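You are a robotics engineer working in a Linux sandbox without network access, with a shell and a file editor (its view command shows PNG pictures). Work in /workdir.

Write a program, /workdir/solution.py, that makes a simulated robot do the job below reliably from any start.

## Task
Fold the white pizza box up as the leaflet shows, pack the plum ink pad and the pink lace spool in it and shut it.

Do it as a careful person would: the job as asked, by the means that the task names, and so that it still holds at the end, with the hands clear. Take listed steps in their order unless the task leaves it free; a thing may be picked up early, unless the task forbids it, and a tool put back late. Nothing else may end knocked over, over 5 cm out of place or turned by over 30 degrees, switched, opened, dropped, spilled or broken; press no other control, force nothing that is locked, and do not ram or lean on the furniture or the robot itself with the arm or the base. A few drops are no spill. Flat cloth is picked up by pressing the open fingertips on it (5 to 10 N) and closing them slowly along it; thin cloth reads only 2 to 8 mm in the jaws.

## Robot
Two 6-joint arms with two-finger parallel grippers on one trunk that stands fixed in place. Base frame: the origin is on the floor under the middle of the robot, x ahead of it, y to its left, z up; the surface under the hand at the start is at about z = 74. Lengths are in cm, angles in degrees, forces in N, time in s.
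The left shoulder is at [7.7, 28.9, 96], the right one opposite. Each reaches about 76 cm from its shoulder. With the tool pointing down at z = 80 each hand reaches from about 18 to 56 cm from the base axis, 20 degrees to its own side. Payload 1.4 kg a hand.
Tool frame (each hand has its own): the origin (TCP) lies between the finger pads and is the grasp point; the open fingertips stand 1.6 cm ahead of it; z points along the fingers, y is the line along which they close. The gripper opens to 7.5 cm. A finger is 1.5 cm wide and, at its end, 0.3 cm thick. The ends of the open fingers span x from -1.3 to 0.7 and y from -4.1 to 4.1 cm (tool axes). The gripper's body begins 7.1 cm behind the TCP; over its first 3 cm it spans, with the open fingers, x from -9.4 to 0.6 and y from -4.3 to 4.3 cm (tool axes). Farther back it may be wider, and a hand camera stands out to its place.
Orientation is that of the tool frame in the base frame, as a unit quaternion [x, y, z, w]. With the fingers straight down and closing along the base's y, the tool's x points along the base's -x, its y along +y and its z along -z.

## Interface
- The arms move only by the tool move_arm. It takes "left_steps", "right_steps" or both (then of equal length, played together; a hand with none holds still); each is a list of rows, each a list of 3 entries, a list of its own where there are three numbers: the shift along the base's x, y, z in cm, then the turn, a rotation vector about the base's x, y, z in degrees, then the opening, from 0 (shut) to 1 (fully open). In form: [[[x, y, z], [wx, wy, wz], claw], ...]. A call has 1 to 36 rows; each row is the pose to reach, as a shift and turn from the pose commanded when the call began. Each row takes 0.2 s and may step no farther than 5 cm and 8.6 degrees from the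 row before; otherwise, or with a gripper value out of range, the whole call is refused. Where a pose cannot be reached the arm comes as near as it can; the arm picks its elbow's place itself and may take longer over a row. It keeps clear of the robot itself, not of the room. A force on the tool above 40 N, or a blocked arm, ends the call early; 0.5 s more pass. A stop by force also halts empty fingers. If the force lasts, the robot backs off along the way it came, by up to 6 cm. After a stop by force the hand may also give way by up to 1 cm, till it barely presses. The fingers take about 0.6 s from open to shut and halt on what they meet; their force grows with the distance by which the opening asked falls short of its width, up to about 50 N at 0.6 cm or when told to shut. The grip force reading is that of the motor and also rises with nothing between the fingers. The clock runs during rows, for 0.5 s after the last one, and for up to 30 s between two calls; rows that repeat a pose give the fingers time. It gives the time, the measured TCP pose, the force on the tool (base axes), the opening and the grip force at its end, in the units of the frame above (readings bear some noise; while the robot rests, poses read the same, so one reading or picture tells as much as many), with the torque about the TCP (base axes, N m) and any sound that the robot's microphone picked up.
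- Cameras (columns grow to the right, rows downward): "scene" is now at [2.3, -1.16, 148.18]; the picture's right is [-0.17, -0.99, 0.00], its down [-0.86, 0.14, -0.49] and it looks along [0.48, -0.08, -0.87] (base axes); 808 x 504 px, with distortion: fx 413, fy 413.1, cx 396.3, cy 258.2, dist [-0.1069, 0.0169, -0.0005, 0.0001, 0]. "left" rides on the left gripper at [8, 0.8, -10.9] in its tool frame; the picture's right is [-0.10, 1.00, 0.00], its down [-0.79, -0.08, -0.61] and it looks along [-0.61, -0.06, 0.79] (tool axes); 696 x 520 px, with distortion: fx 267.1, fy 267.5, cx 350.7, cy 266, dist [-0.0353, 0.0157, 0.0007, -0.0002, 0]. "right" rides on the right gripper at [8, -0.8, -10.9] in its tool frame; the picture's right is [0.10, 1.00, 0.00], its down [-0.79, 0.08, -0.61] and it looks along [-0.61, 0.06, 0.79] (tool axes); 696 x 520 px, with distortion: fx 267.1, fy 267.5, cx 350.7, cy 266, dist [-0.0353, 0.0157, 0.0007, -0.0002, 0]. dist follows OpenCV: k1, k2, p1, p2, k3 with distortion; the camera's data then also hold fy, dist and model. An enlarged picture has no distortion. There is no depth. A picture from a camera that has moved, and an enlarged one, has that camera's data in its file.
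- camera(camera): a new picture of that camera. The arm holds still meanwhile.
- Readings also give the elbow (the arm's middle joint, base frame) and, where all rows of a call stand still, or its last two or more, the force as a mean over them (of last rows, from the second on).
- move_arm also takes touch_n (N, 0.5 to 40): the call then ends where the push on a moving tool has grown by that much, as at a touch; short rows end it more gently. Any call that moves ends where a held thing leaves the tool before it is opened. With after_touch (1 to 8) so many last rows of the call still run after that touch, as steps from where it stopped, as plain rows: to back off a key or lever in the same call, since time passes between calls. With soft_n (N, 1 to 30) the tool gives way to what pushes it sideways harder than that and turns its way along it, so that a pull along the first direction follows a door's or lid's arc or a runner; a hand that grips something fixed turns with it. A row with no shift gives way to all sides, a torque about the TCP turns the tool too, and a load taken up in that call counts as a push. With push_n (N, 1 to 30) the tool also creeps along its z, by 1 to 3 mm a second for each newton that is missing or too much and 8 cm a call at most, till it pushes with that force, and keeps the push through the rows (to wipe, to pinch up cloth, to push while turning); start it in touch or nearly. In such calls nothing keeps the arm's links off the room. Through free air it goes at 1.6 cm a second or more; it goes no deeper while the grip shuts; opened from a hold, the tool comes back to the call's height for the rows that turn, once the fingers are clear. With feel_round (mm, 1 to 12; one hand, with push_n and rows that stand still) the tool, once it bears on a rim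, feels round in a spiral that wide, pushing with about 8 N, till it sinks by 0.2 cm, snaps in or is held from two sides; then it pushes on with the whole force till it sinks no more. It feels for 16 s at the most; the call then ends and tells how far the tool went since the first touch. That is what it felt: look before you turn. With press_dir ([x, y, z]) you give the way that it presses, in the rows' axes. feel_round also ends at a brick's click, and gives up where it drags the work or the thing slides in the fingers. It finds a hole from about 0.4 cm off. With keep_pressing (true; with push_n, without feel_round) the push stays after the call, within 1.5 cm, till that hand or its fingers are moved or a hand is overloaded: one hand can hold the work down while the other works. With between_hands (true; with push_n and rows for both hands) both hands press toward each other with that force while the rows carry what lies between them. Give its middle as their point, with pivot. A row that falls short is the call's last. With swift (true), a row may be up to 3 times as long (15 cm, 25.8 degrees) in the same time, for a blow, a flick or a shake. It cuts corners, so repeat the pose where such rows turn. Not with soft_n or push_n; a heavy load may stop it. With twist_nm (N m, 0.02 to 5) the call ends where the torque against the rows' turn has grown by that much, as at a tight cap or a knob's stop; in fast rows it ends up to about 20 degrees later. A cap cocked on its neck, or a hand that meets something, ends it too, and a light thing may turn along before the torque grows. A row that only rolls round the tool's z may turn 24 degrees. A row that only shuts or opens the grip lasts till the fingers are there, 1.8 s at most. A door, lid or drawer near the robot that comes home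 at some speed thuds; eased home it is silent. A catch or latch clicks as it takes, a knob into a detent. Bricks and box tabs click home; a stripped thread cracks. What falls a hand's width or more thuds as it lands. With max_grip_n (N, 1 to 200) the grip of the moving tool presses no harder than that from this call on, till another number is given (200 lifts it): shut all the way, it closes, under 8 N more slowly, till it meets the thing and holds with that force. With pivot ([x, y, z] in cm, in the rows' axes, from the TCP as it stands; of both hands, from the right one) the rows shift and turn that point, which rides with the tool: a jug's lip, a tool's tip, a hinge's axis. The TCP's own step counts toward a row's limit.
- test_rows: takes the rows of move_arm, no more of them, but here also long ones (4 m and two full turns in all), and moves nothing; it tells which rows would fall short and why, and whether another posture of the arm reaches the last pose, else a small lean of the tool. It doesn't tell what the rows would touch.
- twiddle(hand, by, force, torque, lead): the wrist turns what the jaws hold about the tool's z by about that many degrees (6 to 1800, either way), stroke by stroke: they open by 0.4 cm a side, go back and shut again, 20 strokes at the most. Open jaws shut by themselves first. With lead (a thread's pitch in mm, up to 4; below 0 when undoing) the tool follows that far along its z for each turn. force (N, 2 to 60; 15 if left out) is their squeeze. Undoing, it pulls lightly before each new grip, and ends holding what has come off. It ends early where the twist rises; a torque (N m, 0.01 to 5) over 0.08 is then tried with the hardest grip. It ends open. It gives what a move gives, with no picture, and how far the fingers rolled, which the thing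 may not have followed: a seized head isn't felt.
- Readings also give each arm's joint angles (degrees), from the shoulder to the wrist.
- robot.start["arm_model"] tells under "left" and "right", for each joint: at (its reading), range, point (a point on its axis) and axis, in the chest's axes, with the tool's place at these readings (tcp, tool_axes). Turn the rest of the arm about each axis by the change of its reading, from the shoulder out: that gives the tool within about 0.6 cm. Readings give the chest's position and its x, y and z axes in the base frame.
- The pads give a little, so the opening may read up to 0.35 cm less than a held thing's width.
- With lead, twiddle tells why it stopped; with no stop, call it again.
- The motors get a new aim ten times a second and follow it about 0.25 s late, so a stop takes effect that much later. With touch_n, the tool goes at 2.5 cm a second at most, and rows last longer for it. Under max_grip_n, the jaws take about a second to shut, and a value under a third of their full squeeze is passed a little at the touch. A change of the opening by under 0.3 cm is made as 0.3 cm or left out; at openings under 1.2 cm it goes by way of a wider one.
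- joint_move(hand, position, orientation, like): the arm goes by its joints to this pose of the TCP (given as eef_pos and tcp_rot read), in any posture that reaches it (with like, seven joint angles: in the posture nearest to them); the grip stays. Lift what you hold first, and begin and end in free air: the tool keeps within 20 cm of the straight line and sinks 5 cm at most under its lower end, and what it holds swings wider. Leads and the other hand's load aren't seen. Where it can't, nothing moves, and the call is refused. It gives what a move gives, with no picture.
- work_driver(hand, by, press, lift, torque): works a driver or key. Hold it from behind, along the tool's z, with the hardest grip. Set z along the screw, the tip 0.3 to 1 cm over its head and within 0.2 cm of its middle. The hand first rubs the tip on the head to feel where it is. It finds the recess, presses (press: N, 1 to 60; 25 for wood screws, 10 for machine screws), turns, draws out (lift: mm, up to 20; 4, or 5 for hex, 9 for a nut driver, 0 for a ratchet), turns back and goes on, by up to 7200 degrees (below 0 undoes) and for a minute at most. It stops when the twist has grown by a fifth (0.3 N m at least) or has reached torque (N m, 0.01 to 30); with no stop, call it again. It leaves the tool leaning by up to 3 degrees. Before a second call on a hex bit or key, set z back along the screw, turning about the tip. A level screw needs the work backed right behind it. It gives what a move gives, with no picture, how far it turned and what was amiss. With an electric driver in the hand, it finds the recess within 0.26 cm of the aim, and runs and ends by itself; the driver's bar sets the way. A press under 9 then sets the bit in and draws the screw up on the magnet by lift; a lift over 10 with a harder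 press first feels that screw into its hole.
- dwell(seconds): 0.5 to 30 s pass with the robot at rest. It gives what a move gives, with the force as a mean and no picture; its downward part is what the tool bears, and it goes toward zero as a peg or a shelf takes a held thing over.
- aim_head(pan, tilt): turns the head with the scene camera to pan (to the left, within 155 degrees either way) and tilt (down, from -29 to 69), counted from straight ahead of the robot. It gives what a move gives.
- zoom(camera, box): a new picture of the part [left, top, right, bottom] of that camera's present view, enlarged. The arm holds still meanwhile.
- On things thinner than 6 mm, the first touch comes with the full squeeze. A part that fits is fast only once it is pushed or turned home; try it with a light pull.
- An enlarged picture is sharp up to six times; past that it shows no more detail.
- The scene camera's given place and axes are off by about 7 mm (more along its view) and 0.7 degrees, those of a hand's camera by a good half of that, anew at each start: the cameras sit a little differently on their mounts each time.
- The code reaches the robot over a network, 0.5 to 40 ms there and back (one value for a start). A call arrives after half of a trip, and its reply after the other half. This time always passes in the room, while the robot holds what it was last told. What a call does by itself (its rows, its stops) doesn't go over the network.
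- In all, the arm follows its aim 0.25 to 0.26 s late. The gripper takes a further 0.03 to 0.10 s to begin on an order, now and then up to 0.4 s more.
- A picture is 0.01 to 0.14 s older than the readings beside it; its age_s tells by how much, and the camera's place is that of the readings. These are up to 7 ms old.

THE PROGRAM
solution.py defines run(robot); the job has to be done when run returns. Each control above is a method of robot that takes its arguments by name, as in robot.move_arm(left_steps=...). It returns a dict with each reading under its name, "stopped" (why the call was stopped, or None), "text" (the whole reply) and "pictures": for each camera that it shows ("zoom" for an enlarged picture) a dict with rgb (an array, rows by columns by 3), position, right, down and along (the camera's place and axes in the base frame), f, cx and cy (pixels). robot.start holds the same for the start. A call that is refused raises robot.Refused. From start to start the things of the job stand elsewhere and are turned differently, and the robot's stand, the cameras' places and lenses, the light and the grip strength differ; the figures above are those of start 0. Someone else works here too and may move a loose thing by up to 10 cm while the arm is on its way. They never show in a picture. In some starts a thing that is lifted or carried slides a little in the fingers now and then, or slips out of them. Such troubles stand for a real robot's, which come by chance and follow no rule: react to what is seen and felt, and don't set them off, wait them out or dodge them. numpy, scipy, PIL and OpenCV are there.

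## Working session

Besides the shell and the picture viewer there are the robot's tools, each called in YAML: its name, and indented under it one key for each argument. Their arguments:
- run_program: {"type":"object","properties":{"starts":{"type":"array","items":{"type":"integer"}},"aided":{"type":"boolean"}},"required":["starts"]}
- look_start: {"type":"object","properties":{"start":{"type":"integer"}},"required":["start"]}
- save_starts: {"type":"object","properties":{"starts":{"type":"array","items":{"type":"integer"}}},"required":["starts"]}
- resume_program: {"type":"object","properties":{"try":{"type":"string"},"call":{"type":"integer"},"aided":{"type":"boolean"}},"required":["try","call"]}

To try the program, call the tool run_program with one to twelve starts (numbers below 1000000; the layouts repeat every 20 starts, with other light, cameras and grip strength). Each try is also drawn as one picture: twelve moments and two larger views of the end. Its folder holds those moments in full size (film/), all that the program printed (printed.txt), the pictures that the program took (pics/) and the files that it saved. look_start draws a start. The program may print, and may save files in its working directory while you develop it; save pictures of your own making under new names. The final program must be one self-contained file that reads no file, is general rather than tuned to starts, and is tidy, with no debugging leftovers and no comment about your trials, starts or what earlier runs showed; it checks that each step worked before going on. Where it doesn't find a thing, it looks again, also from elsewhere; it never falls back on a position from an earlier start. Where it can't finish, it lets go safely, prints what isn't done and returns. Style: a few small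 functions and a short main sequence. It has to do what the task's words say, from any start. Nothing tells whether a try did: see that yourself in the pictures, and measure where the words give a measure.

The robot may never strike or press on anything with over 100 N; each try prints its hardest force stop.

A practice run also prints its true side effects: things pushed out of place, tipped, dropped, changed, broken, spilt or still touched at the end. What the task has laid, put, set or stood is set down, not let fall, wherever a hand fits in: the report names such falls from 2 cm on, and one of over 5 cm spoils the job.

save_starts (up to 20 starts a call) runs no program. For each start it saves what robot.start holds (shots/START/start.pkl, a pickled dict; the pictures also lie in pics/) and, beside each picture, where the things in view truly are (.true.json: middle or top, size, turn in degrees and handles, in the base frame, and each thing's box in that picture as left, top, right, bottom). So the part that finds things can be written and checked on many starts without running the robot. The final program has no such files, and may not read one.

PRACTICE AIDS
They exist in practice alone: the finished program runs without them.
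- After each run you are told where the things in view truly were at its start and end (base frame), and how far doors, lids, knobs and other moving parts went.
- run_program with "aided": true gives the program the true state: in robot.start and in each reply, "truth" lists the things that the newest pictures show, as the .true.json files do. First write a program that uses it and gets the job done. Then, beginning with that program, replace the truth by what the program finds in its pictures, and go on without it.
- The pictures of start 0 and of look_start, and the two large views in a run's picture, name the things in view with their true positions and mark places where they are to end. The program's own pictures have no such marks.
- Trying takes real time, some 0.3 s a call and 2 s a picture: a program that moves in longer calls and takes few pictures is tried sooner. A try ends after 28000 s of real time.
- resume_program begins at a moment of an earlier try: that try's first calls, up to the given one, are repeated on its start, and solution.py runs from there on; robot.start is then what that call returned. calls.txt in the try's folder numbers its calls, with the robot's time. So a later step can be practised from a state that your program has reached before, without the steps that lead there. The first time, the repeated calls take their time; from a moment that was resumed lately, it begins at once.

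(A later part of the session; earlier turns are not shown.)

View /tmp/a.png

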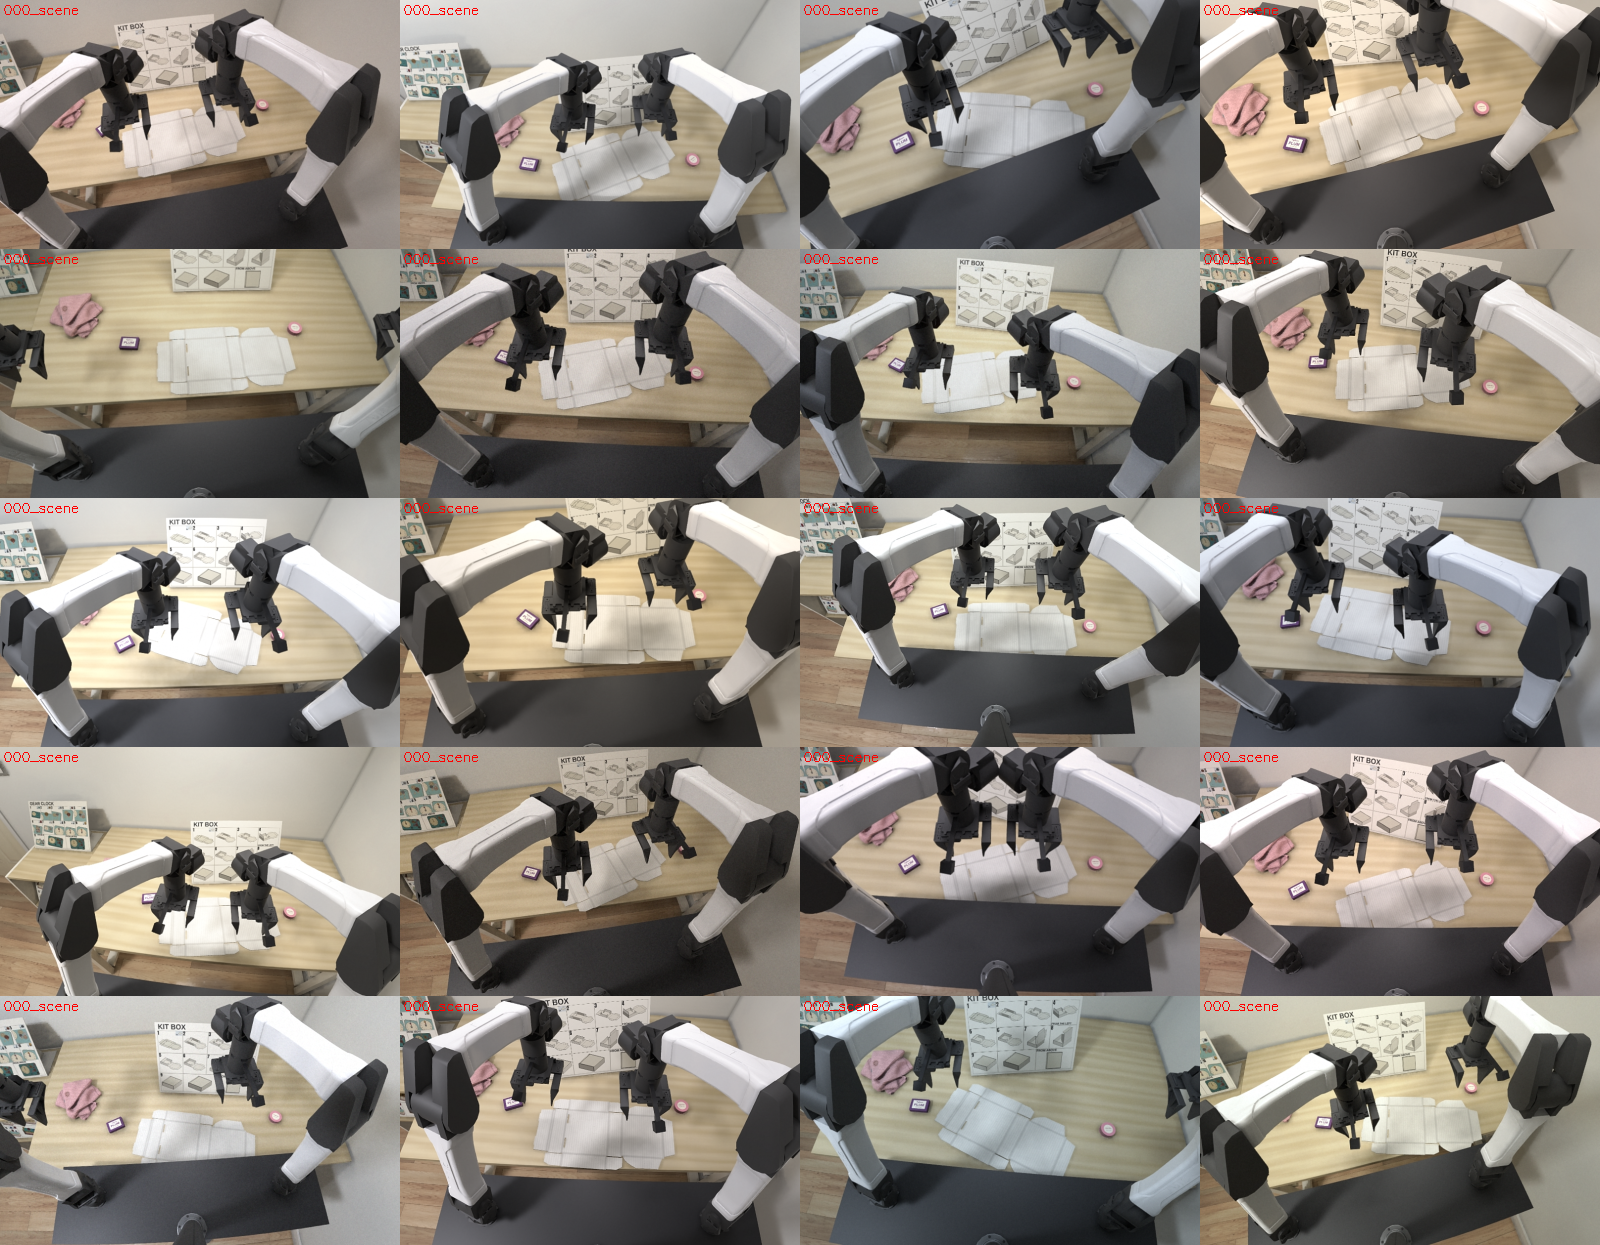

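```bash
cd /workdir; ls; ls dev runs
```

```text
dev
pics
runs
shots
solution.py
start0
dev:
body.npz
boxm.py
build.sh
cal.py
chk.py
coll.npy
e1.py
e10.py
e11.py
e12.py
e13.py
e14.py
e15.py
e16.py
e17.py
e18.py
e19.py
e2.py
e20.py
e21.py
e22.py
e3.py
e4.py
e5.py
e6.py
e7.py
e8.py
e9.py
errm.py
flatfit.py
g3.py
kin.py
mk.py
mot.py
rig.py
steps.py
viz.py
wd.py

runs:
002_start17
003_start17
004_start17
004_start37
005_start17
005_start37
006_start17
007_start17
008_start17
009_start17
010_start17
011_start17
012_start17
013_start17
014_start17
015_start17
016_start17
017_start17
018_start17
019_start17
020_start17
021_start17
022_start17
023_start17
024_start17
025_start17
026_start17
027_start17
028_start17
029_start17
030_start17
```

```bash
cd /workdir; cat dev/rig.py; cat dev/steps.py
```

```text
np.set_printoptions(precision=2, suppress=True, linewidth=200)
HANDS = ("left", "right")
TABLE = 74.0

def attitude(az, lean=0.0, tilt=0.0):
    """Tool pointing down, camera side facing az; leaning toward that side, tilting toward its y."""
    return rot("z", az) @ rot("x", tilt) @ rot("y", lean) @ np.diag([1.0, -1.0, -1.0])

STIFF = np.array([200, 200, 150, 9.5, 10, 9.5])

def jacobian(hand, q, point):
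    def place(q):
        p, R = links(hand, q)[4:]
        return p + R @ point
    return np.column_stack([place(q + 0.01 * e) - place(q) for e in np.eye(6)]) / np.radians(0.01) / 100

class Rig:
    def __init__(self, robot, state=None):
        self.robot, self.last = robot, robot.start
        self.model = {h: ArmModel(h) for h in HANDS}
        self.aim = {h: self.read(h) for h in HANDS}
        self.claw = {h: min(1.0, self.last[h + "_width"] / 7.5) for h in HANDS}
        self.box = None
        self.calls = 0
        self.states = {}
        if state:
            self.aim, self.claw, self.box, self.calls = state["aim"], state["claw"], state["box"], state["calls"]
            for h in HANDS: self.model[h].x = state["x"][h]

    def call(self, name, **kw):
        reply = getattr(self.robot, name)(**kw); self.calls += 1
        self.last = {**self.last, **reply}
        self.log = getattr(self, "log", [])
        self.log.append((name, dict(self.aim), {k: v for k, v in self.last.items() if k != "pictures"}))
        return self.last

    def mark(self, tag):
        import pickle, copy
        self.states[tag] = copy.deepcopy(dict(aim=self.aim, claw=self.claw, box=self.box, calls=self.calls, x={h: self.model[h].x for h in HANDS}))
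        pickle.dump(self.states, open("states.pkl", "wb")); pickle.dump(getattr(self, "log", []), open("log.pkl", "wb")); print("MARK", tag, self.calls)

    def read(self, h):
        return np.array(self.last[h + "_eef_pos"], float), Rot.from_quat(self.last[h + "_tcp_rot"]).as_matrix()

    def tip(self, h, finger=0):
        """Where the fingertip truly is, in the box frame (height over the table)."""
        p, R = self.model[h].true(*self.read(h))
        return self.box[1].T @ (p + R @ (TIP + [0, finger * self.last[h + "_width"] / 2, 0]) - self.box[0]) + [0, 0, HALF_CARD]

    def way(self, point, R, claw=0.0, finger=0, ask=None, force=(0, 0, 0)):
        R = self.box[1] @ R
        tip = TIP + [0, finger * claw * 3.75, 0]
        return self.box[0] + self.box[1] @ (np.array(point, float) - [0, 0, HALF_CARD]) - R @ tip, R, claw if ask is None else ask, tip, self.box[1] @ np.array(force, float)

    def path(self, h, ways, cm, deg):
        p0, R0 = self.aim[h]
        out = []
        for p, R, claw, *push in ways:
            p, R = self.model[h].order(p, R)
            if push and push[1].any():
                q = ik(h, p, R)
                p, R = links(h, q + np.degrees(jacobian(h, q, push[0]).T @ push[1] / STIFF))[4:]
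            spin = turn_of(R @ R0.T)
            n = max(1, int(np.ceil(max(np.linalg.norm(p - p0) / cm, np.linalg.norm(spin) / deg) - 1e-6)))
            out += [(p0 + (p - p0) * i / n, turn(spin * i / n) @ R0, claw) for i in range(1, n + 1)]
            p0, R0 = p, R
        return out

    def swing(self, h, way):
        q0, q1 = ik(h, *self.aim[h]), ik(h, *self.model[h].order(*way[:2]))
        n = int(np.abs(q1 - q0).max() / 5) + 1
        return [(*self.model[h].bent(q0 + (q1 - q0) * i / n, self.model[h].x), way[2]) for i in range(1, n + 1)]

    def move(self, left=None, right=None, cm=3.0, deg=7.5, **kw):
        paths = {h: self.path(h, w, cm, deg) for h, w in (("left", left), ("right", right)) if w}
        n = max(map(len, paths.values()))
        paths = {h: p + p[-1:] * (n - len(p)) for h, p in paths.items()}
        for k in range(0, n, 36):
            rows = {}
            for h, path in paths.items():
                p0, R0 = self.aim[h]
                rows[h + "_steps"] = [[(p - p0).tolist(), turn_of(R @ R0.T).tolist(), float(c)] for p, R, c in path[k:k + 36]]
                p, R, self.claw[h] = path[k:k + 36][-1]
                self.aim[h] = (p, R)
            self.call("move_arm", **rows, **kw)
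            short = [l for l in self.last["text"].split("\n") if "out of reach" in l]
            for l in self.last["text"].split("\n"):
                if "sound" in l or "heard" in l or "microphone" in l: print("SOUND", l)
            if self.last["stopped"] or short:
                print("STOPPED", self.last["stopped"], short)
                for h in paths:
                    if self.last["stopped"] or any(l.startswith(h) for l in short): self.aim[h] = self.read(h)
                return False
        return True

    NAMES = {"left side": "far", "right side": "near", "left front ear": "fFe", "right front ear": "nFe", "left back ear": "fBe", "right back ear": "nBe", "front wall": "front", "wall top": "top", "inner wall": "inner", "back wall": "back", "lid": "lid", "lid flap": "flap", "left lid wing": "fW", "right lid wing": "nW"}
    def truth(self):
        t = self.last.get("truth") or []
        return {x["name"].replace("white pizza box ", ""): x for x in (t["things"] if isinstance(t, dict) else t)}

    def lag(self, h):
        return self.box[1].T @ (self.read(h)[0] - self.aim[h][0])

    def angle(self, short):
        name = [k for k, v in self.NAMES.items() if v == short][0]
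        self.known = getattr(self, "known", {})
        T = self.truth()
        if name in T: self.known[short] = T[name]["now"]
        return self.known.get(short, 0.0)

    def track(self):
        T = self.truth()
        if "white pizza box" in T and "centre" in T["white pizza box"]:
            b = T["white pizza box"]; self.box = (np.array([*b["centre"][:2], 74.14]), rot("z", b["yaw"] + 180))

    def show(self, tag="", hands=HANDS, finger=0):
        s = "%s#%d" % (tag, self.calls)
        for h in hands:
            s += " %s%s e%s F%s w%.1f g%.0f" % (h[0].upper(), np.round(self.tip(h, finger), 2), np.round(self.box[1].T @ (self.read(h)[0] - self.aim[h][0]), 1), np.round(self.box[1].T @ self.last[h + "_wrist_force"]).astype(int), self.last[h + "_width"], self.last[h + "_grip_force"])
        T = self.truth()
        if "white pizza box" in T:
            b = T["white pizza box"]; s += " box%s %d t%s" % (np.round(self.box[1].T @ (b["centre"] - self.box[0]), 1), (b["yaw"] + 360) % 360 - 180, b["tilt"])
        s += " " + " ".join("%s=%.0f" % (v, T[k]["now"]) for k, v in self.NAMES.items() if k in T and abs(T[k]["now"]) >= 0.5)
        import re
        print(re.sub(r"\[ +", "[", re.sub(" +", " ", s)))

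    def snap(self, cam="scene", at=(0, 0, 2), half=90):
        if cam != "scene": return self.call("camera", camera=cam)["pictures"][cam]
        if not hasattr(self, "scene"): self.scene = Camera(self.call("camera", camera="scene")["pictures"]["scene"])
        x, y = self.scene.pixels(self.box[0] + self.box[1] @ np.array(at, float))[0]
        return self.call("zoom", camera="scene", box=[int(x - half), int(y - half * .62), int(x + half), int(y + half * .62)])["pictures"]["zoom"]

def rig17(robot):
    g = Rig(robot, STATE)
    if STATE: return g
    g.model["left"].x = np.array([3.3, -0.47, -0.7, 0.29, -1.33, 0.56, 0.64, -0.19, 7.38, 1.37, -1.23, 0.29, 0.58, 0.96, -0.74, -0.05, 0.34, 0.3, 0.03, 0.12, -0.23])
    g.model["right"].x = np.array([-0.05, 0.29, -0.03, 0.24, -1.23, 0.1, 0.3, 0.41, -0.91, 0.67, -0.77, 0.32, 0.58, 0.97, -0.65, 0.04, 0.26, -0.28, 0.0, 0.51, -0.27])
    g.box = (np.array([36.2, 5.1, 74.14]), rot("z", -2.2))
    g.move(**{h: g.swing(h, g.way((0, 30 * SIGN[h], 16), attitude(90 * SIGN[h], 25))) for h in HANDS})
    g.call("aim_head", pan=5, tilt=63)
    g.snap(half=150); g.mark("ready")
    return g
cs = lambda a: (np.cos(np.radians(a)), np.sin(np.radians(a)))
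OTHER = {"left": "right", "right": "left"}

def go(g, h, ways, **kw):
    return g.move(**{h: ways}, **kw)

def hold(g, h, u, v, lean=20, N=20, push=(0, 0), az=None, tilt=0):
    R = attitude(90 * SIGN[h] if az is None else az, lean, tilt)
    go(g, h, g.swing(h, g.way((u, v, 9), R)) + [g.way((u, v, 1.0), R)])
    go(g, h, [g.way((u, v, 0.0), R), g.way((u, v, 0.2), R, force=(*push, -N))], cm=.4)
    g.held = getattr(g, "held", {}); g.held[h] = (u, v, R)

def unhold(g, h):
    u, v, R = g.held[h]
    go(g, h, [g.way((u, v, 0.1), R), g.way((u, v, 1.0), R)], cm=.4)
    go(g, h, [g.way((u, v, 9), R)])

def park(g, h):
    go(g, h, g.swing(h, g.way((0, 28 * SIGN[h], 16), attitude(90 * SIGN[h], 25))))

def flick(g, s, N, top=52, v=2):
    R = attitude(90, 32, s * 5)
    def W(a, out=0, up=0, N=0):
        c, n = cs(a)
        return g.way((s * (8.65 + (4.8 + out) * c), v, (4.8 + out) * n + up), R, 6 / 7.5, s, force=(-s * N * c, 0, -N * n + (4 * c if N and a else 0)))
    go(g, "left", g.swing("left", W(0, .8, 8)) + [W(0, .8, .8)])
    go(g, "left", [W(0, .8, -.4)], cm=.35)
    go(g, "left", [W(0, .25, -.3, N)], cm=1); g.show("pre", ["left"], s)
    go(g, "left", [W(0, .1, up, N) for up in (-.25, -.2, -.15, -.1)] + [W(a, .1, 0, N) for a in np.arange(top / 4, top + 1, top / 4)], cm=2); g.show(f"N={N} lifted", ["left"], s)
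    go(g, "left", [W(top, 0, 0, 0), W(top - 15, 2.5, 1)], cm=2); g.show("rest", [])

def raise_side(g, s, a0, v=2):
    R = attitude(90, 32, s * 3)
    def W(a, out=0, down=.8, N=0, opening=5):
        c, n = cs(a)
        return g.way((s * (8.65 + 4.8 * c + .14 * n + out), v, 4.8 * n - down), R, opening / 7.5, s, force=(-s * N, 0, 0))
    go(g, "left", [W(a0, 1.2, -1.5), W(a0, 1.2), W(a0, 0, N=2)], cm=1)
    go(g, "left", [W(a, N=n) for a, n in ((a0 + 12, 6), (40, 6), (55, 5))], cm=.7); g.show("55", ["left"], s)
    go(g, "left", [W(70, N=4.5), W(84, N=4.5, down=1.2), W(88, N=5, down=2, opening=3)], cm=.7); g.show("88", ["left"], s)

def wall_way(g, s, a, claw=0, v=2, r=2.6, lean=32, lift=.1):
    c, n = cs(a)
    return g.way((s * (8.65 + r * c), v, .14 + r * n + lift), attitude(90, lean, s * (90 - a)), claw)

def overbend(g, s, a, back=90, seconds=4):
    go(g, "left", [wall_way(g, s, b) for b in np.linspace(back, a, 8)], deg=5); g.show(f"over {a}", ["left"])
    g.call("dwell", seconds=seconds)
    go(g, "left", [wall_way(g, s, b) for b in np.linspace(a, back, 8)], deg=6); g.show("back", ["left"])
    go(g, "left", [wall_way(g, s, back, .5)] * 4); g.show("open", [])

def push_side(g, s, a0, top, seconds=4, v=2):
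    R = attitude(90, 32, 0)
    def W(a, out=0, down=0, N=0):
        c, n = cs(a)
        opening = np.interp(a, (30, 100), (0, 7.5))
        k = np.clip((a - 80) / 30, 0, 1)
        edge = np.array([4.8 * c + .14 * n + .25 + .3, 4.8 * n - .85])
        face = np.array([3.8 * c + .14 * n + .25, .14 + 3.8 * n - .14 * c])
        x, w = edge + k * (face - edge)
        f = np.array([-1, 0]) if a < 90 else np.array([-n, c])
        return g.way((s * (8.65 + x + out), v, w - down), R, opening / 7.5, -s, force=(s * N * f[0], 0, N * f[1]))
    go(g, "left", [W(a0, 1.0, -2.5), W(a0, 1.0), W(a0, 0, N=2)], cm=1.2)
    arc = [a for a in np.arange(a0 + 10, top, 10)] + [top]
    force = lambda a: np.interp(a, (a0, a0 + 15, 45, 70), (2, 8, 7, 4.5)) if a0 < 30 else 4.5
    go(g, "left", [W(a, N=force(a)) for a in arc], cm=1.0); g.show(f"over {top}", ["left"], -s)
    g.call("dwell", seconds=seconds); g.show("dwelt", [])
    go(g, "left", [W(a) for a in np.arange(top - 12, .7 * (top - 16) - 10, -12)] + [W(.7 * (top - 16) - 10, .8), W(.7 * (top - 16) - 10, .8, -3)], cm=1.5); g.show("rest", [])

def stick(R, direction, depth):
    """How far the shut fingers stand out from their lowest corner, toward direction, at that height above it."""
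    z = np.linspace(1.52, -4, 56)
    edge = lambda x, y: np.c_[x, y, z] - TIP
    half = np.interp(z, (-4.5, 1.5), (2.5, .25))
    P = np.vstack([edge(x, y) for x in (np.full(56, .55), np.interp(z, (-5, -3.5, 1.5), (-9.4, -6.5, -1.1))) for y in (half, -half)]) @ R.T
    return (P[P[:, 2] <= depth] @ direction).max()

def push_ear(g, h, s, t, a0, top, seconds=6, side=85):
    R = attitude(90 * SIGN[h], 25)
    M = rot(-s * np.array([0, 1, 0]), side)
    def W(a, out=0, up=0):
        c, n = cs(a)
        along, normal = np.array([0, t * c, n]), np.array([0, t * n, -c])
        edge = np.array([s * 8.65, t * 7.58, .14]) + M @ (np.array([s * 4.6, 0, 0]) + 3.7 * along + .14 * normal)
        normal = unit((M @ normal) * [1, 1, 0])
        return g.way(edge + normal * (stick(R, -normal, 1.0) + out) + [0, 0, up - 1.0], R, 0, force=-normal * (0 if out else 1))
    go(g, h, g.swing(h, W(a0, 1, 4)) + [W(a0, 1)])
    go(g, h, [W(a) for a in np.linspace(a0, top, 14)], cm=1.2); g.show(f"ear {top}", [h])
    g.call("dwell", seconds=seconds)
    rest = .66 * (top - 12) - 10
    go(g, h, [W(a, .01) for a in np.linspace(top, rest, 6)] + [W(rest, .5, 4)], cm=1.5); g.show("rest", [])
```

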